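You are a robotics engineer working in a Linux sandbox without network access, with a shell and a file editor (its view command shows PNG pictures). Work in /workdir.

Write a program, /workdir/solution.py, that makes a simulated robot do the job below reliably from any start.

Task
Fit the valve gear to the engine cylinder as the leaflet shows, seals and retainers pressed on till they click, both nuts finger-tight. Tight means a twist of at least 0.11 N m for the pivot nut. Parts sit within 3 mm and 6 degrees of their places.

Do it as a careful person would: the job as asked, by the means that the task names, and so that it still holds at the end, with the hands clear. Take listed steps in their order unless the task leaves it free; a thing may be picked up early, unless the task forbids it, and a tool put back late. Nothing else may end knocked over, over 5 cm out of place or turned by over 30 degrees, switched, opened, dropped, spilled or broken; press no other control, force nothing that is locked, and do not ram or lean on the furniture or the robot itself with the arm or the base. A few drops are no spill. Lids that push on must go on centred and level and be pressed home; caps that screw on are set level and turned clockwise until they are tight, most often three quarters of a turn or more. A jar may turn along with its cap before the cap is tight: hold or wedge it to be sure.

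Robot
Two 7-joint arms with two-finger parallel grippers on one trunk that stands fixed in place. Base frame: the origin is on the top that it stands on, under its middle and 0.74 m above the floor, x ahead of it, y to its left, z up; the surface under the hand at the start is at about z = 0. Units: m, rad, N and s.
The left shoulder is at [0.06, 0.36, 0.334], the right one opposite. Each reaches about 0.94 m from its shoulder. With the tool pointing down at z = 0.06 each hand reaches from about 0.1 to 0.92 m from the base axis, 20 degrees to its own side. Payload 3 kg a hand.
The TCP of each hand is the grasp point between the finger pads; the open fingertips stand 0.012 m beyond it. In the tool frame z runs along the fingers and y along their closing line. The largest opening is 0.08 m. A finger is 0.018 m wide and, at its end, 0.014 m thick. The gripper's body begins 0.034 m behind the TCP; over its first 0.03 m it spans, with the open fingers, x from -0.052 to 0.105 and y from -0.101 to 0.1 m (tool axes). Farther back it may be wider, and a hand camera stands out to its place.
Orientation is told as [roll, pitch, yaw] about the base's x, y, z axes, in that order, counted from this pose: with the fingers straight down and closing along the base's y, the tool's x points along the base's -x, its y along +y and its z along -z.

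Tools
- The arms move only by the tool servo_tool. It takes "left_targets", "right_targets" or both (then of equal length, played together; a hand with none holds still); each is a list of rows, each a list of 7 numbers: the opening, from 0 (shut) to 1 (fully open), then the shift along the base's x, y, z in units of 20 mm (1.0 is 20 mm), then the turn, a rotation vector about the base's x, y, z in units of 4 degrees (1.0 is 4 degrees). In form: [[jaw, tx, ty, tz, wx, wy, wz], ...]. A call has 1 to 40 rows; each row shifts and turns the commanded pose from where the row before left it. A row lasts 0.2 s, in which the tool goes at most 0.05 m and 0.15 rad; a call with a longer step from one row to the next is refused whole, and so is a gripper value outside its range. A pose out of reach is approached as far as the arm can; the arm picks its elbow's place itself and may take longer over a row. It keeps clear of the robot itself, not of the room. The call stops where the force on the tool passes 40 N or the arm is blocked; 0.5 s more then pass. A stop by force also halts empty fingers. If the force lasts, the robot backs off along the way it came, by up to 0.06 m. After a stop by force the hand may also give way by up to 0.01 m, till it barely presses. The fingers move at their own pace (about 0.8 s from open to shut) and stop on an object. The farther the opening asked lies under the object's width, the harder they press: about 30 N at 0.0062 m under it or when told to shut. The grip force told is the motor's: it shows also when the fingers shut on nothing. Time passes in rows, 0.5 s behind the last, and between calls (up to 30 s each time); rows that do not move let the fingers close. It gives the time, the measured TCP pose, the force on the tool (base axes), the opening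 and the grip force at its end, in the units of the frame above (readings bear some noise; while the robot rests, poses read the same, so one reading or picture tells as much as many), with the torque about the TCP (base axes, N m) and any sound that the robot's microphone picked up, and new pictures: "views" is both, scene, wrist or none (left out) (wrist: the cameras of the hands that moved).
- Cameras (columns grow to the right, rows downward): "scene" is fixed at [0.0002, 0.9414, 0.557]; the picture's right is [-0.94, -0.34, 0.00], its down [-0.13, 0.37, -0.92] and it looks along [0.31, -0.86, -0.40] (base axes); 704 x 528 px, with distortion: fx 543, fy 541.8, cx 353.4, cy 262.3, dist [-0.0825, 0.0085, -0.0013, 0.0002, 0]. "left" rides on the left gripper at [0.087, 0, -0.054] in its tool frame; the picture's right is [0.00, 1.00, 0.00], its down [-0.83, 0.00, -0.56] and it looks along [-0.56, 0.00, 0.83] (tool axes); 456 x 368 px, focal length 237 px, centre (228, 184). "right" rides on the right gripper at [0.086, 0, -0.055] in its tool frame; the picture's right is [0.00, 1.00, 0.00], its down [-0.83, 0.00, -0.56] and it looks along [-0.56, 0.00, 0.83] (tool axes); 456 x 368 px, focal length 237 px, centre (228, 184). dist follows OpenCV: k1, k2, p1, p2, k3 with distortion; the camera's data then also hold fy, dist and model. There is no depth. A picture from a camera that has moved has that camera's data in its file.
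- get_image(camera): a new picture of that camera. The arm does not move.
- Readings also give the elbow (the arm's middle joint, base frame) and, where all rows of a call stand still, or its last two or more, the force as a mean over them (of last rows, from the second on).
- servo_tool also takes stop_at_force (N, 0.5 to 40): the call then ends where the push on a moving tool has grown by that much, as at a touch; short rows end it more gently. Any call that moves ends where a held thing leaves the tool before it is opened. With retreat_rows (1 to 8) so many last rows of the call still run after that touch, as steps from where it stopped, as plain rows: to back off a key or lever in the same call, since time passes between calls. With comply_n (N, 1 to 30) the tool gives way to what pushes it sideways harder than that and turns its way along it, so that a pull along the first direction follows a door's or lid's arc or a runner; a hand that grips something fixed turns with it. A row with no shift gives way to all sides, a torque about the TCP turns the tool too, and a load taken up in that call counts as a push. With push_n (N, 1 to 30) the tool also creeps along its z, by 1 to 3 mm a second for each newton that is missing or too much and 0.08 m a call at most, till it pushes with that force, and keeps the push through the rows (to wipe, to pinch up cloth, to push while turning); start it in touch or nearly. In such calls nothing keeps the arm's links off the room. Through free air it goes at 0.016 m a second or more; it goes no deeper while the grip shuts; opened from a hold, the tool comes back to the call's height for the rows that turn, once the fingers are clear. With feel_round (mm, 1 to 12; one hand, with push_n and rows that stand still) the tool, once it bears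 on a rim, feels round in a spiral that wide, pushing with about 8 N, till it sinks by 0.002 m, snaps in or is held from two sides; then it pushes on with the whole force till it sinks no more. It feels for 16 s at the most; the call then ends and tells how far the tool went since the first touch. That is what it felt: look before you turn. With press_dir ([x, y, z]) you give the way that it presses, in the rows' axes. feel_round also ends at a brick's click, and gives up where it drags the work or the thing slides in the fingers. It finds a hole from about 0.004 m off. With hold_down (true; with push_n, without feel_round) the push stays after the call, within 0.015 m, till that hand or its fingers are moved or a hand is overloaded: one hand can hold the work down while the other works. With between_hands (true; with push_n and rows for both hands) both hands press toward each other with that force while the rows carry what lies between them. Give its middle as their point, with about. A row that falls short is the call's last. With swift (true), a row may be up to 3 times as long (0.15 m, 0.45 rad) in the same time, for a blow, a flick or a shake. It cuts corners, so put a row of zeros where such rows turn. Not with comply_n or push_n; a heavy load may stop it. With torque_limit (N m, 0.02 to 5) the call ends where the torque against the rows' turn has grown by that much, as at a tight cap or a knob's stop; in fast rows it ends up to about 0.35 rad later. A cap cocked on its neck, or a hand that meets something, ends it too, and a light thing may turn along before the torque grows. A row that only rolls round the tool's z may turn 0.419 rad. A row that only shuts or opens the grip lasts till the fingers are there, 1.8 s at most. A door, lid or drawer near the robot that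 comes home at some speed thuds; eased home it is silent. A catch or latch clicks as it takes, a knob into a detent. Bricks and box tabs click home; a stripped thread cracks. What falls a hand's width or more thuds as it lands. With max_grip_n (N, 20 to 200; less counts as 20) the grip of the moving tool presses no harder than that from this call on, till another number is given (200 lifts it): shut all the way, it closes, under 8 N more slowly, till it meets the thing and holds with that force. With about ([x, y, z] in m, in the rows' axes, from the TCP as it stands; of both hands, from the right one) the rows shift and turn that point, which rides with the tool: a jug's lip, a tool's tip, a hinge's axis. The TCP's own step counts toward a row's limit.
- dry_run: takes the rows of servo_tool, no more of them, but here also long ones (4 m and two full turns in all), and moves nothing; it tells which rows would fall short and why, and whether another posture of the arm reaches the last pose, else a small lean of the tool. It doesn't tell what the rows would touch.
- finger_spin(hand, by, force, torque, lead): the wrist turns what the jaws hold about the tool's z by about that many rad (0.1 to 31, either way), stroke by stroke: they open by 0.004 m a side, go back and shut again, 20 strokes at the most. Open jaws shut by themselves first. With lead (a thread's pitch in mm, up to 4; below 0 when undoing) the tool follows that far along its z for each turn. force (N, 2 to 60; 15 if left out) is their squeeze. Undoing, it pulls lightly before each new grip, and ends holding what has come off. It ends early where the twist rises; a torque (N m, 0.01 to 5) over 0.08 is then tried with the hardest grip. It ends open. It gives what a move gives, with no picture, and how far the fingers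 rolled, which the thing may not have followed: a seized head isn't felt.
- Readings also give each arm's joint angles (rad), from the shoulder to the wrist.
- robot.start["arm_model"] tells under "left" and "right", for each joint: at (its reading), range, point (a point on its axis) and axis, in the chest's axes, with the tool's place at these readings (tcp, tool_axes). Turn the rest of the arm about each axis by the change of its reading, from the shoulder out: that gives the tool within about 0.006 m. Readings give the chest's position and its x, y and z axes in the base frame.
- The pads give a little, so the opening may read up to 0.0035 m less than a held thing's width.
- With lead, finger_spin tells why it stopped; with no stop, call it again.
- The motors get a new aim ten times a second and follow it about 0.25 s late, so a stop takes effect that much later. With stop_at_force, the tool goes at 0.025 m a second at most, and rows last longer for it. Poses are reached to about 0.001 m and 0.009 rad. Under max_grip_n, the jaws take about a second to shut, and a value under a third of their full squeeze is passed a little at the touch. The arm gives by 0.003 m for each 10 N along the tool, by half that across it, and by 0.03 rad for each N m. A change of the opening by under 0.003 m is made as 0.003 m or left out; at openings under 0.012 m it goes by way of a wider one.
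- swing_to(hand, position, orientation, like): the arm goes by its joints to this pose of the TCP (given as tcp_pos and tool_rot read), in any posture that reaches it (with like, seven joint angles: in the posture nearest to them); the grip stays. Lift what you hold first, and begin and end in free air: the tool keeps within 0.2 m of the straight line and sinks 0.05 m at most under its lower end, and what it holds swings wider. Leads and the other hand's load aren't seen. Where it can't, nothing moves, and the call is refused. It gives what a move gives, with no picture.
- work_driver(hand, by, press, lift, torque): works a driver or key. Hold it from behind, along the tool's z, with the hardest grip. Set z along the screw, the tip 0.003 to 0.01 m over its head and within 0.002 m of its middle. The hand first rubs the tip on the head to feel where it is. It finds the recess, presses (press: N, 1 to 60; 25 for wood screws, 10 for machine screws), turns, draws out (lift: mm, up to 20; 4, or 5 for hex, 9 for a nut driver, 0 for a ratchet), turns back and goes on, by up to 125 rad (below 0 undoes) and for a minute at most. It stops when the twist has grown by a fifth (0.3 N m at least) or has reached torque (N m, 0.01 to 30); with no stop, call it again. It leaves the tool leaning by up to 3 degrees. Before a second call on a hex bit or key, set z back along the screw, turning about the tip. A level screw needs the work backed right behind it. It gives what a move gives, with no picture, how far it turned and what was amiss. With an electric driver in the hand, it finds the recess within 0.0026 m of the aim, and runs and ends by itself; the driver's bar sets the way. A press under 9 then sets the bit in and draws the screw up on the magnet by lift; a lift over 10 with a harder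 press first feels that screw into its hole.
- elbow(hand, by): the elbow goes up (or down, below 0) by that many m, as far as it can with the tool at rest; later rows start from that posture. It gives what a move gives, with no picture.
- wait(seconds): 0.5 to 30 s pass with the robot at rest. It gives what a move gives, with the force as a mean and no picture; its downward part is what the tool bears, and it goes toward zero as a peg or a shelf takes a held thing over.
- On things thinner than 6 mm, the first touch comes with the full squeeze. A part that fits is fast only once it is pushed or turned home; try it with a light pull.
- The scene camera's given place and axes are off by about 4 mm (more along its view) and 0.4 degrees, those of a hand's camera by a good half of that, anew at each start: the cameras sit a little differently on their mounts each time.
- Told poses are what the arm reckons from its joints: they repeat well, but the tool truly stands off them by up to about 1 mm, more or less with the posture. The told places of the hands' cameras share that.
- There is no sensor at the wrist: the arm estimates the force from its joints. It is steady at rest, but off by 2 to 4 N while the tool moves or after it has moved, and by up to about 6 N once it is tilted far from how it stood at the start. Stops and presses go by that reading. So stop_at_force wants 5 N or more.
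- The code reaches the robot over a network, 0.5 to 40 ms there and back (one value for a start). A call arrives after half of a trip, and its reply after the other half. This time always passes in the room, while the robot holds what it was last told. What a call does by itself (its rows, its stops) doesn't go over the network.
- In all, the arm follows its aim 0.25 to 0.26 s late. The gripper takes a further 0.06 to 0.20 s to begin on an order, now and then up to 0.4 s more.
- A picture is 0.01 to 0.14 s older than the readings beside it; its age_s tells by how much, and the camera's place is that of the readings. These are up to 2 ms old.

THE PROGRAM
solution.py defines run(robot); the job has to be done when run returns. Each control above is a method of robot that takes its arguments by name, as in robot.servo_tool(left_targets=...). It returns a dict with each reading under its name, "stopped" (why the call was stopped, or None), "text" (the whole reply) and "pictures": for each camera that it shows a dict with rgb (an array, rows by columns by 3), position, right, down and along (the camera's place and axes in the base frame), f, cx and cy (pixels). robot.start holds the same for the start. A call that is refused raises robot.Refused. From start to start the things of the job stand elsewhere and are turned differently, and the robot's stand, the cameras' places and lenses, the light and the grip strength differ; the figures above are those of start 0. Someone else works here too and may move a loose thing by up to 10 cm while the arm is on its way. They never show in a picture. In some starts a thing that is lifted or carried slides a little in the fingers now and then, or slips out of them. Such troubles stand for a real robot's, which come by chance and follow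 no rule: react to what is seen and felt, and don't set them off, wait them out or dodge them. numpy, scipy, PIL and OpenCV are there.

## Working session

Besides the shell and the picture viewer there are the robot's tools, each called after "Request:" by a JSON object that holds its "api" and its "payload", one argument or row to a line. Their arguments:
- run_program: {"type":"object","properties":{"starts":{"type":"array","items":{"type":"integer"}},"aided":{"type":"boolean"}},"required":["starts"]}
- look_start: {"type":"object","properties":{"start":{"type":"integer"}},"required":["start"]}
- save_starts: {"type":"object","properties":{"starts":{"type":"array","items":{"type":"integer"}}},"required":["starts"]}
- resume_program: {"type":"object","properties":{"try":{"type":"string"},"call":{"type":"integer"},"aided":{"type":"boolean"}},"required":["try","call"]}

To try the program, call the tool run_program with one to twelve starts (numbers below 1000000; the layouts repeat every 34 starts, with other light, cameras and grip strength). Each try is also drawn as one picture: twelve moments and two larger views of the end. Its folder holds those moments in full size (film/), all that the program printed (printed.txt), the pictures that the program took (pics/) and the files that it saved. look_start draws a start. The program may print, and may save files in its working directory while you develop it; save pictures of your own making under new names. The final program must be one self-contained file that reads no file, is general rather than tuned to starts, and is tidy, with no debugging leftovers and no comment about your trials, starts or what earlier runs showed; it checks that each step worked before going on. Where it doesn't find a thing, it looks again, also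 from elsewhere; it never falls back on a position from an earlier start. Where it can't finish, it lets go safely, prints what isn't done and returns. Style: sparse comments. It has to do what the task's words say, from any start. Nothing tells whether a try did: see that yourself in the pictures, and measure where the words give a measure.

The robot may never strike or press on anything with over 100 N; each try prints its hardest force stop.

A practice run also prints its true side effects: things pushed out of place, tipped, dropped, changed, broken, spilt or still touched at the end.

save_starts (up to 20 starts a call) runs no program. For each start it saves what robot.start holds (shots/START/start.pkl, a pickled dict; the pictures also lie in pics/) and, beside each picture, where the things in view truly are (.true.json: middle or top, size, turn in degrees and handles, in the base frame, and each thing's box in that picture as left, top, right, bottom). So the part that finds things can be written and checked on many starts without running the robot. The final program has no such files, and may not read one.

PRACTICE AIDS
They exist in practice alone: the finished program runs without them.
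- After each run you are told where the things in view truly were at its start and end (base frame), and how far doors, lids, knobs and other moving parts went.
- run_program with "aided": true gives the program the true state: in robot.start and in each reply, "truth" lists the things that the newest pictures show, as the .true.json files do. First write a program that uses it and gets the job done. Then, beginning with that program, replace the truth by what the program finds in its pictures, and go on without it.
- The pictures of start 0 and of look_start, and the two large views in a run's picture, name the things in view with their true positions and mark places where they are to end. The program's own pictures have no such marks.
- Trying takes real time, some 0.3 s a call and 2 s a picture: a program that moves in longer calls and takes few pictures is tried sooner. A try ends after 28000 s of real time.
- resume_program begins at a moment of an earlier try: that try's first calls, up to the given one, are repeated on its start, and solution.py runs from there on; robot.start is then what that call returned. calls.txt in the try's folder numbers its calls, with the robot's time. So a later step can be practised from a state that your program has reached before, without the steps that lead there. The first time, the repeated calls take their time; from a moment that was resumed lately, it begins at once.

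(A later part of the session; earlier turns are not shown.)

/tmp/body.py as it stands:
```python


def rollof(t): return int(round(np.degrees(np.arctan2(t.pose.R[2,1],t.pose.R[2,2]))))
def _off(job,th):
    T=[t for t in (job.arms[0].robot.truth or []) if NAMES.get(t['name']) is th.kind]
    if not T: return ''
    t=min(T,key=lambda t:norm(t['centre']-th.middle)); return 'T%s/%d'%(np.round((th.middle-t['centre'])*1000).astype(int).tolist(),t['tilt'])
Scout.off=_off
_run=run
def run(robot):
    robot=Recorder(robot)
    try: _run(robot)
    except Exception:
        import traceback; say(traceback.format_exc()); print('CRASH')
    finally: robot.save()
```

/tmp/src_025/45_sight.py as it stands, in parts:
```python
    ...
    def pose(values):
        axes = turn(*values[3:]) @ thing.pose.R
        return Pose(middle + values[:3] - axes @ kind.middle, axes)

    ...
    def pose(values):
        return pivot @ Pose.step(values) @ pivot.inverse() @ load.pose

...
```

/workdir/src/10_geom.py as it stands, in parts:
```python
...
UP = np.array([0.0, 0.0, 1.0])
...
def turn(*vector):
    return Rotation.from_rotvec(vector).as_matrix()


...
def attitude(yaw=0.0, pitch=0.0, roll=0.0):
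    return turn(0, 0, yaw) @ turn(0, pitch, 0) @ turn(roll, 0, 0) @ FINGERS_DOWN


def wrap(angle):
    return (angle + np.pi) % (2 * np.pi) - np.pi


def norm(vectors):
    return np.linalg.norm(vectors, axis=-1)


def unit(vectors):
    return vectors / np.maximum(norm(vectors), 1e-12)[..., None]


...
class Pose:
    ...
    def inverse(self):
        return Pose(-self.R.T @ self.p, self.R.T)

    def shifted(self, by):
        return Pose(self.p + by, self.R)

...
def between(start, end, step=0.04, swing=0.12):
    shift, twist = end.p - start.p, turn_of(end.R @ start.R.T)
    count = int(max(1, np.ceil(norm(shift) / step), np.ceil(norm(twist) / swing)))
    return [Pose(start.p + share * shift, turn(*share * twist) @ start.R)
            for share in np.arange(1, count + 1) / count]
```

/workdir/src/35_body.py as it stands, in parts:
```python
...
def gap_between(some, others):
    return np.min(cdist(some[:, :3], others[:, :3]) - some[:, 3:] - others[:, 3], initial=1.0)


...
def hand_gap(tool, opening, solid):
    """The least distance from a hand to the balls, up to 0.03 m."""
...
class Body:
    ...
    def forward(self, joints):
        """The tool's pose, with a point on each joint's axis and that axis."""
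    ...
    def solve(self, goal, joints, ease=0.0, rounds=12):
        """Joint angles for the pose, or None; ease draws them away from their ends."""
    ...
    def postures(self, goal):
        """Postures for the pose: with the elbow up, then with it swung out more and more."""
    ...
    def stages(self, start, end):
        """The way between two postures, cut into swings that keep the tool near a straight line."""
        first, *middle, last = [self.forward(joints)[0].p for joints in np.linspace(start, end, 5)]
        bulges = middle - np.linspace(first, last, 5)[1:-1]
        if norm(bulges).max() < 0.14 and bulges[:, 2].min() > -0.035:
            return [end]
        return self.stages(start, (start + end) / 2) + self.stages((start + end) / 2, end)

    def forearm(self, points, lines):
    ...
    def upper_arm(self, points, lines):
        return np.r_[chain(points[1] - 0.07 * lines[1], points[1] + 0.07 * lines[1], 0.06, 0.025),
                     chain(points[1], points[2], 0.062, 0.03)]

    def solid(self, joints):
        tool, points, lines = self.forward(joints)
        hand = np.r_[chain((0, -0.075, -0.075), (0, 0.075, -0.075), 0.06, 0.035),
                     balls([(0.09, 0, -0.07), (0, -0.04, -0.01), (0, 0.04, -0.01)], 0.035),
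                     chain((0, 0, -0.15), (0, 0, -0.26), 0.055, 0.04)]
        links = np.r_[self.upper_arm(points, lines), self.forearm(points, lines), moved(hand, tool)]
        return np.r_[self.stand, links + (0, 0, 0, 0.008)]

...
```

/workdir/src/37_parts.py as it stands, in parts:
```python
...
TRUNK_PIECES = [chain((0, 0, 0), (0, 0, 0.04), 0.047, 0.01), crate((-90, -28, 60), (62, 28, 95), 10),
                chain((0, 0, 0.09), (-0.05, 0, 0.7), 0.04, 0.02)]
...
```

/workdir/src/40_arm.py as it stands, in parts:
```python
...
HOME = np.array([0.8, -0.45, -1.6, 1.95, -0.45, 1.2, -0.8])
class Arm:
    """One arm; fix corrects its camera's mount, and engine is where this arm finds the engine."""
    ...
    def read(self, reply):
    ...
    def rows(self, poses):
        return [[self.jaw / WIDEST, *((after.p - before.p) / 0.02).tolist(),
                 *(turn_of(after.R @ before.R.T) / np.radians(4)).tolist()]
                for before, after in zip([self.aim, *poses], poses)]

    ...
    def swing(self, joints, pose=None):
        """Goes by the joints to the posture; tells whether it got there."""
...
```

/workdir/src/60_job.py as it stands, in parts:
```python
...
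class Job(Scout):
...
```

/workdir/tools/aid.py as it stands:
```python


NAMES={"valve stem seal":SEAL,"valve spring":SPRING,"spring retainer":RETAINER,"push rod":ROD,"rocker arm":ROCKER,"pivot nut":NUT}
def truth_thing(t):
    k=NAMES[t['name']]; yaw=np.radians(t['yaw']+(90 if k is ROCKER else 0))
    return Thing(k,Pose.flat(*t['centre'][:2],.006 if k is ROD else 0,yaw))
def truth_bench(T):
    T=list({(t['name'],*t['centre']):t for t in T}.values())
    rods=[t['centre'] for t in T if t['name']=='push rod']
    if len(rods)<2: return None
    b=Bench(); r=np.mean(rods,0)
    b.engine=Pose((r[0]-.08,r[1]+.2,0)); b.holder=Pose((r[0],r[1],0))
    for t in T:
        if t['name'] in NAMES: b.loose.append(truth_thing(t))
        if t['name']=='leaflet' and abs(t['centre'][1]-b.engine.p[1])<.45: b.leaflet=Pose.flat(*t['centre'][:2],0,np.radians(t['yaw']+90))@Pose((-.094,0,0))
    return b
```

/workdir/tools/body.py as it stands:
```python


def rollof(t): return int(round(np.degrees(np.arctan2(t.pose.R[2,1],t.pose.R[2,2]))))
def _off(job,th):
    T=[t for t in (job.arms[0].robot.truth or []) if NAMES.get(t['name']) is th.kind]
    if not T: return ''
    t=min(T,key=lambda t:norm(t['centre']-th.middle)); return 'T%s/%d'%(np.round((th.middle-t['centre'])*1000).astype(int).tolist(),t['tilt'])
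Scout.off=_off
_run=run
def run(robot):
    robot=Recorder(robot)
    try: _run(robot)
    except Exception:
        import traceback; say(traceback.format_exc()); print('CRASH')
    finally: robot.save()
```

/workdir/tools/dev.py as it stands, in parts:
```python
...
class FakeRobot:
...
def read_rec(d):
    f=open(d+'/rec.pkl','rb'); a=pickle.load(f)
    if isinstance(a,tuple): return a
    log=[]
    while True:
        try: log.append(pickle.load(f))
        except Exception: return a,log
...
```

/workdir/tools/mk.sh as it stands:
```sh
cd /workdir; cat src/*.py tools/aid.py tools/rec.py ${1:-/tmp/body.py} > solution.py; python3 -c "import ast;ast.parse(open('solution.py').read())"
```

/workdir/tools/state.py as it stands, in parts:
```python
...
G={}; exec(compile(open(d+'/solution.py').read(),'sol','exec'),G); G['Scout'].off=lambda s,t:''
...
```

```bash
cd /workdir; python3 tools/sum.py 027; grep -h MEM runs/027*/log.txt | tr '\n' ' '
```

```text
== 106 L4 299 calls 487.2 s surveys 2 staged 1 Stopped: the retainer would not go on | Not done: 1 x retain
   22 seal 21 le | the seal is no longer there [0.49 0.3  0.05]
   57 spring -21 | feel 9.7
   70 spring 21  | feel 9.3
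   87 retainer 2 | !! 273 dry_run ["right hand would fall short: row 4, 5, 6 (row 4: the arm would meet the robot's body; short by 0.017 m 
   88 retainer 2 | the arm can't get there [0.3  0.27 0.23]
   91 retainer 2 | !! 275 dry_run ["right hand would fall short: row 3, 4, 5, 6 (row 3: the arm would meet the robot's body; short by 0.013
   92 retainer 2 | the arm can't get there [0.3  0.27 0.22]
== 117 L15 591 calls 1180.5 s surveys 3 staged 3 
   6  | !! 53 dry_run ["right hand would fall short: row 4, 5 (row 4: the arm would meet the robot's body; short by 0.014 m and 
   8  | !! 55 dry_run ["right hand would fall short: row 3, 4, 5 (row 3: the arm would meet the robot's body; short by 0.004 m a
   12 seal -21 r | !! 62 dry_run ["right hand would fall short: row 3, 4, 5, 6 (row 3: the arm would meet the robot's body; short by 0.031 
   13 seal -21 r | the arm can't get there [0.18 0.22 0.22]
   31 seal 21 ri | !! 104 ['stopped in row 1 (right hand): the force on the tool passed its limit at 40 N (the readings are from after the 
   158 nut -21 ri | the nut is no longer there [0.11 0.04 0.05]
   164 nut -21 ri | !! 483 ["stopped in row 4 (right hand): the arm was blocked (arm near the robot's body); the commanded pose is now the m
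   165 nut -21 ri | the fingers met something [ 0.11 -0.04  0.04] stopped in row 4 (right hand): the arm was blocked (arm near
== 118 L16 609 calls 1283.8 s surveys 1 staged 4 
   52 spring 21  | !! 179 dry_run ["right hand would fall short: row 4, 5, 6 (row 4: the arm would meet the robot's body; short by 0.031 m 
   53 spring 21  | the arm can't get there [0.33 0.32 0.24]
   104 retainer 2 | !! 330 ['stopped in row 8 (right hand): the force on the tool passed its limit at 40 N (the readings are from after the 
== 119 L17 689 calls 1371.6 s surveys 2 staged 5 
   56 spring 21  | !! 199 dry_run ["right hand would fall short: row 3, 4, 5, 6 (row 3: the arm would meet the robot's body; short by 0.012
   57 spring 21  | the arm can't get there [0.25 0.35 0.24]
   179 nut 21 rig | SLIP [ 0.29 -0.12  0.19]
== 120 L18 501 calls 967.0 s surveys 2 staged 1 
   84 push rod - | the push rod is no longer there [ 0.42 -0.13  0.16]
== 121 L19 107 calls 270.3 s surveys 1 staged 0 Stopped: the seal would not go on | Not done: 1 x seal | Not
   19 seal 21 ri | !! 78 dry_run ["right hand would fall short: row 2, 3, 4, 5, 6 (row 2: the arm would meet the robot's body; short by 0.0
   20 seal 21 ri | the arm can't get there [0.15 0.26 0.23]
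   23 seal 21 ri | !! 80 dry_run ["right hand would fall short: row 2, 3, 4, 5, 6 (row 2: the arm would meet the robot's body; short by 0.0
   24 seal 21 ri | the arm can't get there [0.15 0.26 0.22]
   59 seal 21 le | !! 102 dry_run ["left hand would fall short: row 5, 6 (row 5: the arm would meet the robot's body; short by 0.022 m and 
   60 seal 21 le | the arm can't get there [0.26 0.27 0.23]
   63 seal 21 le | !! 104 dry_run ["left hand would fall short: row 5, 6 (row 5: the arm would meet the robot's body; short by 0.017 m and 
   64 seal 21 le | the arm can't get there [0.15 0.26 0.22]
== 122 L20 582 calls 1249.9 s surveys 1 staged 3 
   65 retainer - | !! 213 dry_run ["right hand would fall short: row 2, 3, 4, 5, 6 (row 2: the arm would meet the robot's body; short by 0.
   66 retainer - | the arm can't get there [0.25 0.37 0.23]
   69 retainer - | !! 215 dry_run ["right hand would fall short: row 2, 3, 4, 5, 6 (row 2: the arm would meet the robot's body; short by 0.
   70 retainer - | the arm can't get there [0.25 0.37 0.23]
== 123 L21 657 calls 1293.1 s surveys 9 staged 0 
   48 spring 21  | the arm can't get there [0.28 0.34 0.46]
   51 spring 21  | !! 153 dry_run ["right hand would fall short: row 3, 4, 5, 6 (row 3: the arm would meet the robot's body; short by 0.027
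   52 spring 21  | the arm can't get there [0.23 0.32 0.24]
   110 push rod 2 | SLIP [0.31 0.15 0.16]
   114 push rod 2 | on post push rod 21 1.11 [ 0.28  0.18 29.66] -0.0 T[0, 1, 29]/0
   116 push rod 2 | regrip 0.0
   117 push rod 2 | no push rod is on the post [0.31 0.15 0.17]
   121 push rod 2 | on post push rod 21 1.13 [ 0.36 -0.09 35.34] 0.0 T[0, 0, 34]/0
   123 push rod 2 | regrip 0.0
   124 push rod 2 | no push rod is on the post [0.31 0.15 0.18]
== 124 L22 586 calls 1147.2 s surveys 4 staged 0 
   43 spring -21 | feel 10.3
   89 push rod - | SLIP [ 0.42 -0.1   0.19]
   148 nut -21 le | SLIP [ 0.42 -0.04  0.23]
   159 nut -21 le | SLIP [ 0.41 -0.03  0.23]
== 125 L23 911 calls 1863.8 s surveys 3 staged 7 
   26 seal -21 r | !! 121 ['stopped in row 15 (right hand): the force on the tool passed its limit at 40 N (the readings are from after the
   33 seal 21 ri | the seal is no longer there [0.42 0.17 0.05]
   48 seal 21 le | !! 200 ['stopped in row 14 (left hand): the force on the tool passed its limit at 40 N (the readings are from after the 
   62 spring -21 | feel 4.8
   64 spring -21 | the spring is not home [0.32 0.06 0.14]
   65 spring -21 | on post spring -21 1.47 [0.87 0.52 0.72] 0.0 T[0, 2, 0]/0
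   66 spring -21 | on post spring 21 0.3 [ 0.19 -0.14  0.08] -0.0 T[0, 43, -1]/0
   68 spring -21 | regrip 0.0226
   85 retainer - | !! 293 dry_run ["right hand would fall short: row 2, 3, 4, 5, 6 (row 2: the arm would meet the robot's body; short by 0.
   86 retainer - | the arm can't get there [0.19 0.29 0.23]
   89 retainer - | !! 295 dry_run ["right hand would fall short: row 2, 3, 4, 5, 6 (row 2: the arm would meet the robot's body; short by 0.
   90 retainer - | the arm can't get there [0.19 0.29 0.22]
   126 retainer - | !! 349 ["stopped in row 1 (left hand): the arm was blocked (arm near the robot's body); the commanded pose is now the me
   127 retainer - | the hand did not get through [0.37 0.38 0.07] stopped in row 1 (left hand): the arm was blocked (arm near
   207 rocker arm | SLIP [0.31 0.15 0.23]
   277 nut 21 lef | the nut does not go on [0.29 0.1  0.2 ]
== 126 L24 454 calls 922.0 s surveys 1 staged 1 
== 127 L25 699 calls 1225.5 s surveys 4 staged 3 Stopped: the rocker arm would not go on | Not done: 2 x rock
   16 seal -21 l | !! 69 ['stopped in row 14 (left hand): the force on the tool passed its limit at 40 N (the readings are from after the s
   50 spring 21  | SLIP [0.41 0.42 0.28]
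   70 spring 21  | SLIP [0.4  0.6  0.18]
   165 rocker arm | !! 515 dry_run ["left hand would fall short: row 4, 5, 6 (row 4: the arm would meet the robot's body; short by 0.01 m an
   166 rocker arm | the arm can't get there [0.32 0.51 0.22]
   167 rocker arm | on post rocker arm -21 0.27 [ 0.19 -0.08 11.78] -1.1 T[113, -93, 154]/0
   168 rocker arm | on post rocker arm 21 0.28 [-0.02  0.03 10.45] -0.9 T[113, -50, 153]/0
   173 rocker arm | !! 539 dry_run ["left hand would fall short: row 4, 5, 6 (row 4: the arm would meet the robot's body; short by 0.007 m a
   174 rocker arm | the arm can't get there [0.32 0.51 0.22]
MEM 232 CPU 77 MEM 233 CPU 53 MEM 233 CPU 80 MEM 239 CPU 56 MEM 233 CPU 41 MEM 234 CPU 130 MEM 242 CPU 111 MEM 290 CPU 78 MEM 236 CPU 41 MEM 231 CPU 123 MEM 233 CPU 32 MEM 242 CPU 239 
```

```bash
cd /workdir && grep -n -A14 "^push rod" runs/027_start117/log.txt | cut -c1-170 | head -34; sed -n 100,116p runs/027_start123/log.txt | cut -c1-170
```

```text
99:push rod -21 right True [  79.88 -176.03   69.74] 0 lean 0.00
100-  see [0.33 0.57 0.01] [0.29] 0.27 T[0, -1, -1]/0
101-  see [ 0.01 -0.16 -0.  ] [0.29 0.39] 0.32 T[0, -1, -1]/0
102-  see [0.  0.2 0.1] [0.29 0.38 0.47] 0.35 T[0, -1, -1]/0
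103-  grip 0.0053 0.006 [-0.14 -0.88 -0.05]
104-  load [(([ 0.03, -0.72,  0.01]), (-31.5), (0.32)), (([-8.43, -0.82, -1.16]), (-31.5), (0.5))] T[9, -1, 0]/0
105-  engine [-0.07 -0.23  0.14] [0.53 0.55]
106-  load [(([ 0.05, -0.15,  0.  ]), (-31.5), (0.54)), (([ 2.91, -0.14,  0.4 ]), (-31.5), (0.65))] T[8, -1, -1]/8
107-  in -77.5  
108-  down 6.5 
109-  home -2.3 stopped in row 10 (right hand) 
110:push rod 21 right True [  79.89 -224.06   69.66] 0 lean 0.00
111-  see [0.44 0.46 0.02] [0.36] 0.13 T[1, -1, -1]/0
112-  see [0.02 0.   0.04] [0.36 0.48] 0.28 T[1, -1, -1]/0
113-  see [-0.01  0.04  0.04] [0.37 0.48 0.48] 0.3 T[1, -1, -1]/0
114-  grip 0.0053 0.006 [ 0.15 -0.08 -0.16]
115-  load [(([ 0.02, -0.76,  0.  ]), (-31.5), (0.4)), (([-8.15, -0.45, -1.19]), (-31.5), (0.42))] T[0, -1, -1]/0
116-  engine [-0.22  0.15  0.17] [0.54 0.56]
117-  load [(([ 0.04, -0.36,  0.01]), (-31.5), (0.61)), (([ 2.76, -0.33,  0.19]), (-31.5), (0.71))] T[1, -1, -1]/0
118-  in -6.7  
119-  down 6.5 
120-  home -0.3 stopped in row 12 (right hand) 
121-  lies 0 [(0, 1.45), (180, 1.23), (90, 1.05), (-90, 0.93)] T[2, -1, 0]/0
122-rocker arm -21 left True [ -38.57 -268.95    7.15] 0 lean 0.00
123-  see [-0.27 -0.06 -0.11] [0.74] 0.9 T[1, -1, 0]/0
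124-  see [ 0.   -0.19 -0.35] [0.73 0.72] 0.89 T[1, -2, 0]/0
push rod 21 right True [  79.46 -176.49   71.1 ] 0 lean 0.00
  see [-0.08 -0.71 -0.02] [0.36] 0.16 T[-1, -1, 0]/0
  see [-0.26 -0.28 -0.19] [0.4  0.42] 0.29 T[-2, -1, 0]/0
  see [ 0.44  0.08 -0.36] [0.4  0.43 0.37] 0.21 T[-1, -1, -1]/0
  grip 0.0053 0.006 [-0.35 -0.34  0.7 ]
  load [(([ 0.03, -0.26,  0.01]), (-31.5), (0.33)), (([-1.18, -0.31,  0.62]), (-31.5), (0.38))] T[-1, -1, -1]/0
  engine [-0.34 -0.07 -0.  ] [0.65 0.66]
  load [(([ 0.26, -0.09,  0.03]), (-31.5), (0.62)), (([-0.77, -0.16,  0.62]), (-31.5), (0.71))] T[-2, -1, -1]/0
  in -6.6  
   !! 290 servo_tool ['stopped in row 16 (right hand): the held thing left the tool; the commanded pose is now the measured one']
TROUBLE a part slipped out of the fingers [0.31 0.15 0.16] stopped in row 16 (right hand): the held thing left the tool
  holder [  79.75 -200.1     0.06] [([0.09, 0.11]), ([0.1 , 0.12])]
survey 6 [('roc', 0.74, 'T[0, 0, 0]/0'), ('roc', 0.78, 'T[-2, 0, 0]/0'), ('nut', 0.66, 'T[1, -1, -1]/0'), ('nut', 0.78, 'T[0, 1, -1]/0'), ('pus', 0.31, 'T[103, -155, -15]
survey 14 [('roc', 0.78, 'T[-2, 0, 0]/0'), ('roc', 0.79, 'T[1, -1, 0]/0'), ('nut', 0.73, 'T[1, -1, -1]/0'), ('nut', 0.75, 'T[0, 1, -1]/0'), ('pus', 0.31, 'T[103, -155, -1
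  on post push rod 21 1.11 [ 0.28  0.18 29.66] -0.0 T[0, 1, 29]/0
  engine [-0.12 -0.42  0.13] [0.65 0.61]
  regrip 0.0
```

```bash
cd /workdir && cat > /tmp/s2.py <<'EOF'
exec(open('/workdir/tools/dev.py').read())
# true motion of the held part relative to the tool between the picture after the grip and later ones
import collections; N=collections.Counter()
for d in sorted(glob.glob('/workdir/runs/02[457]_*')):
    if not os.path.exists(d+'/rec.pkl'): continue
    try: st,log=read_rec(d)
    except Exception: continue
    rb=FakeRobot(st); arms={h:Arm(rb,h) for h in('left','right')}; ref={}; shut={}
    for i,(n,k,o) in enumerate(log):
        for h,a in arms.items():
            if h+'_tcp_pos' in o: a.read(o)
            if n=='servo_tool' and h+'_targets' in k:
                shut[h]=k[h+'_targets'][-1][0]==0
                if not shut[h]: ref.pop(h,None)
            if n=='finger_spin': ref.pop(h,None); shut[h]=False
            if n=='get_image' and k['camera']==h and shut.get(h) and a.opening>.003:
                T=[t for t in o.get('truth',[]) if t['name'] in NAMES]
                if h not in ref:
                    t=min(T,key=lambda t:norm((t['centre']-a.pose.p)[:2]),default=None)
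                    if t: ref[h]=(t['name'],a.pose.inverse()(t['centre']),t['tilt'],a.pose.R[2,0]); N[t['name']]+=1
                else:
                    t=min([t for t in T if t['name']==ref[h][0]],key=lambda t:norm(t['centre']-a.pose(ref[h][1])),default=None)
                    if t:
                        e=(a.pose.inverse()(t['centre'])-ref[h][1])*1000
                        if norm(e)>2.2 or abs(t['tilt']-ref[h][2])>2.5: print(d[-11:],i,t['name'],e.round(1),ref[h][2],t['tilt'],np.degrees([ref[h][3],a.pose.R[2,0]]).round())
print(N)
EOF
OMP_NUM_THREADS=1 python3 /tmp/s2.py
```

```text
025_start73 181 valve spring [-0.7 -0.2  0.3] 0 3 [-0.  3.]
025_start73 183 valve spring [-0.1 -0.9  0.8] 0 3 [-0.  3.]
025_start74 415 rocker arm [1.9 1.7 0. ] 0 0 [0. 0.]
025_start78 456 push rod [ 0.1  2.4 -0. ] 3 0 [-0. -0.]
025_start78 458 push rod [ 0.1  2.7 -0. ] 3 0 [-0. -0.]
025_start79 199 valve spring [-0.9 -0.3  0.4] 0 3 [0. 3.]
025_start79 201 valve spring [-0.6  0.2  0.8] 0 3 [0. 3.]
27_start106 193 valve spring [ 0.5 -0.1  0.5] 0 3 [-0.  3.]
27_start106 195 valve spring [-0.3 -0.3  0.4] 0 3 [-0.  3.]
27_start117 110 valve stem seal [-0.1  0.9  1.2] 10 1 [-0.  0.]
27_start117 112 valve stem seal [-1.1  0.7  1.5] 10 1 [-0.  0.]
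27_start117 302 push rod [ 0.1  0.6 -0.1] 0 8 [0. 8.]
27_start117 304 push rod [-0.6  0.3  0.2] 0 8 [0. 8.]
27_start119 445 rocker arm [-0.1 -0.7  1.7] 0 4 [0. 0.]
27_start119 447 rocker arm [-0.9  0.2  1.6] 0 4 [0. 0.]
27_start122 194 valve spring [ 1.3 -1.8  0. ] 0 0 [0. 0.]
27_start124 420 rocker arm [0.2 1.5 0.1] 0 4 [ 0. -0.]
27_start124 422 rocker arm [0.5 1.  0.2] 0 4 [ 0. -0.]
27_start125 228 valve spring [ 0.1 -0.5  4. ] 0 1 [ 0. -1.]
27_start125 230 valve spring [ 0.3 -0.4  3.8] 0 1 [ 0. -1.]
27_start125 739 rocker arm [-0.8 -2.  -0.9] 0 0 [ 0. -0.]
27_start125 844 pivot nut [0.  0.3 4.5] 0 4 [-0. -0.]
27_start125 846 pivot nut [0.1 0.2 5. ] 0 4 [-0. -0.]
Counter({'valve spring': 58, 'valve stem seal': 53, 'rocker arm': 52, 'spring retainer': 49, 'pivot nut': 49, 'push rod': 44})
```

```bash
cd /workdir && cat > /tmp/r4.py <<'EOF'
exec(open('/workdir/tools/dev.py').read())
import re
trunk=np.vstack(TRUNK_PIECES)
def gaps(a,o,q,oq):
    tool,p,l=a.body.forward(q); F=a.body.forearm(p,l); U=a.body.upper_arm(p,l); O=o.body.solid(oq)
    return np.array([hand_gap(tool,.08,trunk-(0,0,0,-.03))+.03,gap_between(F[:-6],trunk),gap_between(F[-6:],trunk),gap_between(U,trunk),hand_gap(tool,.08,O+(0,0,0,.03))+.03,gap_between(F,O),hand_gap(tool,.08,np.r_[a.body.stand,U]+(0,0,0,.03))+.03,gap_between(F[:12],np.r_[a.body.stand,U[:7]])]).clip(-1,.099)*1000
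print('trunk: hand fore elbow upper | other: hand fore | own: hand fore')
mins=[]; drift=[]
for d in sorted(glob.glob('/workdir/runs/02[457]_*')):
    if not os.path.exists(d+'/rec.pkl'): continue
    try: st,log=read_rec(d)
    except Exception: continue
    rb=FakeRobot(st); arms={h:Arm(rb,h) for h in('left','right')}; shown=0
    for i,(n,k,o) in enumerate(log):
        if n=='dry_run':
            h='left' if 'left_targets' in k else 'right'; a=arms[h]; ot=arms['left' if h=='right' else 'right']
            pose=a.pose; q=a.joints; G=[]
            for r in k[h+'_targets']:
                pose=Pose(pose.p+np.array(r[1:4])*.02,turn(*np.array(r[4:])*np.radians(4))@pose.R); q2=a.body.solve(pose,q,rounds=20)
                if q2 is None: break
                q=q2; G.append(gaps(a,ot,q,ot.joints))
            if 'short' in o['text']:
                shown+=1; row=int(re.search(r'row (\d+)',o['text']).group(1))
                if shown<3 and len(G)>=row: print(d[-3:],i,h[0],'r%d'%row,G[row-1].round().astype(int),pose.p[:2],a.joints[:6],'ALT' if 'another posture of' in o['text'] else '')
            elif G: mins.append(np.min(G,0))
        for h,a in arms.items():
            q0,p0=a.joints,a.pose
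            if h+'_tcp_pos' in o: a.read(o)
            if n=='servo_tool' and h+'_targets' in k and norm(p0.p-a.pose.p)>.05:
                q=q0
                for ps in between(p0,a.pose,.02):
                    q=a.body.solve(ps,q) if q is not None else None
                if q is not None: drift.append((q0[2],q[2],a.joints[2]))
mins=np.array(mins); print(len(mins)); print(np.sort(mins,0)[[0,2,5,10,20]].round().astype(int))
D=np.array(drift)
for lo in np.arange(-2.1,2.1,.6):
    m=(D[:,0]>lo)&(D[:,0]<lo+.6)
    if m.any(): print('j3 %.1f n=%d'%(lo,m.sum()),np.percentile(D[m,2]-D[m,1],[2,25,50,75,98]))
EOF
OMP_NUM_THREADS=1 python3 /tmp/r4.py
```

```text
trunk: hand fore elbow upper | other: hand fore | own: hand fore
t74 498 l r1 [ 42 -57  99  99  57  99  60  99] [ 0.07 -0.11] [ 1.26 -0.07  0.28  2.44  0.07  0.81] ALT
t76 201 l r3 [ 36  99  99  99  60  99  60 -15] [0.13 0.09] [ 2.25 -1.24 -1.    2.93 -0.96  1.35] ALT
106 273 r r4 [60 99 47 99 15 15 60 99] [0.23 0.36] [ 0.95  0.47  0.3   1.73 -0.23  0.91] 
106 275 r r3 [60 99 50 99 22 59 60 99] [0.24 0.36] [ 1.01  0.4   0.22  1.88 -0.29  0.65] 
117 53 r r4 [60 97 63 99 37 52 60 99] [0.19 0.22] [1.2  0.37 0.09 1.83 0.21 1.15] 
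117 55 r r3 [60 20 81 99 27 99 60 99] [0.16 0.2 ] [ 1.28  0.13  0.13  2.28 -0.39  0.53] 
118 179 r r4 [60 99 78 99 23 15 60 99] [0.25 0.39] [ 0.73  0.73  0.63  1.4  -0.42  1.1 ] 
119 199 r r3 [60 99 62 99 28 20 60 99] [0.25 0.35] [ 1.09  0.69  0.31  1.33 -0.22  1.15] 
121 78 r r2 [60 34 43 99 15 19 60 99] [0.15 0.26] [ 1.34  0.36  0.1   1.87 -0.04  0.92] 
121 80 r r2 [60 32 41 99 15 18 60 99] [0.15 0.26] [ 1.36  0.36  0.08  1.87 -0.03  0.92] 
122 213 r r2 [60 99 99 99 33 34 60 99] [0.25 0.37] [ 0.71  1.06  1.08  1.16 -0.9   1.39] 
122 215 r r2 [60 99 99 99 32 33 60 99] [0.25 0.37] [ 0.72  1.06  1.08  1.16 -0.9   1.39] 
123 153 r r3 [60 99 39 99 24 20 60 99] [0.23 0.32] [ 1.24  0.55  0.1   1.54 -0.07  1.05] 
125 293 r r2 [60 65 35 99 22  9 60 99] [0.19 0.29] [ 1.32  0.46  0.07  1.71 -0.04  0.97] 
125 295 r r2 [60 63 31 99 22  7 60 99] [0.19 0.29] [ 1.35  0.46  0.03  1.71 -0.02  0.97] 
127 515 l r4 [60 99 99 99 60 99 23 46] [0.22 0.46] [-2.19 -1.13  1.18  2.78  1.3   2.05] 
127 539 l r4 [60 99 99 99 60 99 23 80] [0.22 0.45] [-0.35 -0.44 -0.62  2.85  0.64  1.12] 
889
[[  4 -59   0  17  15   1  33   2]
 [  8 -19   7  38  20   8  60   6]
 [ 11   0  18  67  25  12  60  10]
 [ 22   4  21  80  36  18  60  15]
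 [ 37  15  27  88  42  38  60  29]]
j3 -2.1 n=38 [-0.02 -0.01 -0.01 -0.    0.  ]
j3 -1.5 n=109 [-0.01 -0.   -0.    0.    1.9 ]
j3 -0.9 n=29 [-0.06  0.    0.01  0.02  0.07]
j3 -0.3 n=1314 [-0.06  0.    0.01  0.01  0.04]
j3 0.3 n=99 [-0.06 -0.    0.    0.01  0.04]
j3 0.9 n=88 [-0.05 -0.    0.    0.    0.01]
j3 1.5 n=56 [0.   0.01 0.01 0.01 0.04]
j3 2.1 n=8 [-0.01  0.    0.01  0.02  0.04]
```

```bash
cd /workdir && cat > /tmp/r6.py <<'EOF'
exec(open('/workdir/tools/dev.py').read())
import re
trunk=np.vstack(TRUNK_PIECES)
def hg(tool,S,op):
    S=S+(0,0,0,.05); g=[hand_gap(tool,op,s[None]) for s in S]; i=np.argmin(g); return g[i]+.05,S[i,2]
def gaps(a,o,q,oq,op):
    tool,p,l=a.body.forward(q); F=a.body.forearm(p,l); OU=o.body.upper_arm(*o.body.forward(oq)[1:]); U=a.body.upper_arm(p,l)
    g,z=hg(tool,o.body.stand,op); g2,z2=hg(tool,a.body.stand,op)
    return np.array([g,z,hg(tool,OU,op)[0],gap_between(F,o.body.stand),gap_between(F,OU),g2,z2,hg(tool,U,op)[0],gap_between(F[:12],a.body.stand)]).clip(-1,.299)*1000
print('other: hand-stand z hand-upper fore-stand fore-upper | own: hand-stand z hand-upper fore-stand'); mins=[]
for d in sorted(glob.glob('/workdir/runs/02[57]_*')):
    if not os.path.exists(d+'/rec.pkl'): continue
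    st,log=read_rec(d); rb=FakeRobot(st); arms={h:Arm(rb,h) for h in('left','right')}; shown=0
    for i,(n,k,o) in enumerate(log):
        if n=='dry_run':
            h='left' if 'left_targets' in k else 'right'; a=arms[h]; ot=arms['left' if h=='right' else 'right']
            pose=a.pose; q=a.joints; P=[pose]
            for r in k[h+'_targets']: P.append(Pose(P[-1].p+np.array(r[1:4])*.02,turn(*np.array(r[4:])*np.radians(4))@P[-1].R))
            if 'short' in o['text']:
                shown+=1; row=int(re.search(r'row (\d+)',o['text']).group(1)); by=float(re.search(r'short by ([\d.]+)',o['text']).group(1))
                P=P[:row]+[P[row].shifted(by*unit(P[row-1].p-P[row].p))]
            elif min(norm((P[-1].p-x.body.shoulder)[:2]) for x in arms.values())>.3: P=[]
            for ps in P:
                q=a.body.solve(ps,q,rounds=20) if q is not None else None
            if q is not None and P:
                G=gaps(a,ot,q,ot.joints,a.opening)
                if 'short' not in o['text']: mins.append(G)
                elif shown<4: print(d[-3:],i,h[0],G.round().astype(int),P[-1].p,round(np.degrees(wrap(P[-1].yaw-np.pi))))
        for h,a in arms.items():
            if h+'_tcp_pos' in o: a.read(o)
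mins=np.array(mins); print(len(mins)); print(np.sort(mins,0)[[0,1,2,5,10]].round().astype(int))
EOF
OMP_NUM_THREADS=1 python3 /tmp/r6.py
```

```text
other: hand-stand z hand-upper fore-stand fore-upper | own: hand-stand z hand-upper fore-stand
t74 498 l [ 80 100  62 254 179  80 100  80 299] [ 0.07 -0.11  0.2 ] 133
t76 199 l [ 80 100  80 299 299  80 100  80  59] [0.13 0.09 0.04] -15
t76 201 l [ 80 100  80 299 299  80 100  80  66] [0.13 0.09 0.12] 90
t76 203 l [ 80 100  80 299 299  80 100  80  67] [0.13 0.09 0.12] 75
106 273 r [ 43 115  32  26  42  80 100  80 299] [0.24 0.35 0.06] 34
106 275 r [ 28 216  56  66  78  80 100  80 299] [0.25 0.33 0.08] 49
106 277 r [ 44 144  46  45  50  80 100  80 299] [0.26 0.33 0.09] 22
117 53 r [ 37 144  74  85  61  80 100  80 299] [0.19 0.22 0.11] 23
117 55 r [ 28 158  51 186 156  80 100  80 281] [0.16 0.2  0.12] -137
117 62 r [ 13 173  77 149 119  80 100  80 299] [0.18 0.22 0.1 ] -60
118 179 r [ 38 129  55  36  39  80 100  80 299] [0.26 0.38 0.08] -81
119 199 r [ 28 173  49  34  25  80 100  80 299] [0.25 0.35 0.1 ] 15
121 78 r [ 17 187  23  72  26  80 100  80 299] [0.15 0.26 0.11] 135
121 80 r [ 15 187  23  71  25  80 100  80 299] [0.15 0.26 0.11] 120
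121 82 r [ 14 187  23  71  25  80 100  80 299] [0.15 0.26 0.11] 150
122 213 r [ 36 216  41  53  41  80 100  80 299] [0.25 0.37 0.11] -60
122 215 r [ 36 216  40  53  40  80 100  80 299] [0.25 0.37 0.11] -60
122 219 r [ 41 144  61  28  32  80 100  80 299] [0.27 0.37 0.07] -8
123 153 r [ 24 216  45  39  23  80 100  80 299] [0.23 0.32 0.12] 105
125 293 r [ 29 187  30  46  16  80 100  80 299] [0.19 0.29 0.11] 120
125 295 r [ 27 187  30  42  14  80 100  80 299] [0.19 0.29 0.11] 135
125 297 r [ 30 187  30  44  16  80 100  80 299] [0.19 0.29 0.11] 150
127 515 l [ 80 100  80 299 299  31  75  80 101] [0.23 0.46 0.06] 123
127 539 l [ 80 100  80 299 299  29  75  80 106] [0.23 0.46 0.06] 120
127 549 l [ 80 100  80 299 299  30  75  80 102] [0.22 0.47 0.06] 127
136
[[ 20   0  23  10  26  53 100  54  84]
 [ 22   0  28  11  27  80 100  80  94]
 [ 34   0  50  15  32  80 100  80 116]
 [ 39   0  56  30  45  80 100  80 135]
 [ 45   0  78  40  61  80 100  80 163]]
```

```bash
cd /workdir && cat > /tmp/probe.py <<'EOF'


import re
def run(robot):
    job=Job(robot); L,R=job.arms; out=[]
    L.swing(HOME)
    base=np.array([.06,.36,0])
    for yaw0 in (-1.0,1.0,2.6):
        pose=Pose((.36,.1,.3),attitude(yaw0)); q=next(R.body.postures(pose))
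        for via in R.body.stages(R.joints,q): R.swing(via)
        for dy,lean,z,ang in itertools.product(np.arange(-1,1.01,.333),(0,-.35,.45),(.015,.07,.16),(-1.2,-.7,-.2)):
            u=np.array([np.cos(ang),np.sin(ang),0]); A=attitude(yaw0+dy,lean)
            P=[Pose(base+u*.3+.3*UP,A)]+[Pose(base+u*r+z*UP,A) for r in np.arange(.3,.068,-.006)][:39]
            t=robot.dry_run(right_targets=R.rows(P))['text']
            m=re.search(r'row (\d+)',t) if 'short' in t else None
            out.append((R.joints,L.joints,[(p.p,p.R) for p in P],m and int(m.group(1)),t))
    pickle.dump((robot.start['arm_model'],out),open('probe.pkl','wb'))
EOF
sh tools/mk.sh /tmp/probe.py
```

```text
(no output)
```

Request:
{"api": "run_program", "payload": {
  "starts": [0],
  "aided": true
}}

```text
start 0: the program ran to its end; ended at 26 s after 571 calls; force stops 0; side effects: none; picture: runs/028_start0/film.png
truly, at the start (base frame, m): valve spring middle [0.284, 0.213, 0.017], turned -29.0 degrees; push rod middle [0.42, -0.096, 0.071], turned -90.0 degrees; rocker arm middle [0.209, 0.189, 0.007], turned 110.0 degrees; valve spring middle [0.458, 0.091, 0.017], turned 137.0 degrees; push rod middle [0.42, -0.144, 0.071], turned -90.0 degrees; rocker arm middle [0.285, -0.171, 0.007], turned -77.0 degrees; spring retainer middle [0.387, 0.339, 0.005], turned 29.0 degrees; pivot nut middle [0.397, -0.223, 0.008], turned 70.0 degrees; valve stem seal middle [0.444, 0.185, 0.006], turned 10.0 degrees; spring retainer middle [0.279, 0.166, 0.005], turned 3.0 degrees; pivot nut middle [0.61, -0.07, 0.008], turned 98.0 degrees; leaflet middle [0.607, 0.227, 0.133], turned -89.0 degrees
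truly, at the end (base frame, m): valve spring middle [0.284, 0.213, 0.017], turned -29.0 degrees; push rod middle [0.42, -0.096, 0.071], turned -90.0 degrees; rocker arm middle [0.209, 0.189, 0.007], turned 110.0 degrees; valve spring middle [0.458, 0.091, 0.017], turned 137.0 degrees; push rod middle [0.42, -0.144, 0.071], turned -90.0 degrees; rocker arm middle [0.285, -0.171, 0.007], turned -77.0 degrees; valve stem seal middle [0.142, 0.178, 0.006], turned 137.0 degrees; spring retainer middle [0.387, 0.339, 0.005], turned 29.0 degrees; pivot nut middle [0.397, -0.223, 0.008], turned 70.0 degrees; valve stem seal middle [0.444, 0.185, 0.006], turned 10.0 degrees; spring retainer middle [0.279, 0.166, 0.005], turned 3.0 degrees; leaflet middle [0.607, 0.227, 0.133], turned -89.0 degrees
```

```bash
cd /workdir; wc -l src/*.py tools/*; nproc; free -g | head -2
```

```text
   100 src/10_geom.py
   100 src/20_shape.py
    45 src/25_models.py
   182 src/30_view.py
   184 src/35_body.py
   139 src/37_parts.py
   130 src/40_arm.py
    92 src/45_sight.py
   104 src/46_find.py
   309 src/50_plan.py
   232 src/55_scout.py
   265 src/60_job.py
    16 tools/aid.py
    22 tools/ba0.py
    42 tools/base.py
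    15 tools/body.py
   108 tools/dev.py
    38 tools/dims.py
     1 tools/last.sh
     8 tools/lay.py
    21 tools/lay2.py
     1 tools/mk.sh
    38 tools/mkset.py
    11 tools/mont.py
    36 tools/ov0.py
     9 tools/pics.py
    33 tools/plans.py
    19 tools/rec.py
    21 tools/sheet.py
    33 tools/state.py
     8 tools/sub.py
    17 tools/sum.py
  2379 total
2
               total        used        free      shared  buff/cache   available
Mem:               3           0           3           0           0           3
```

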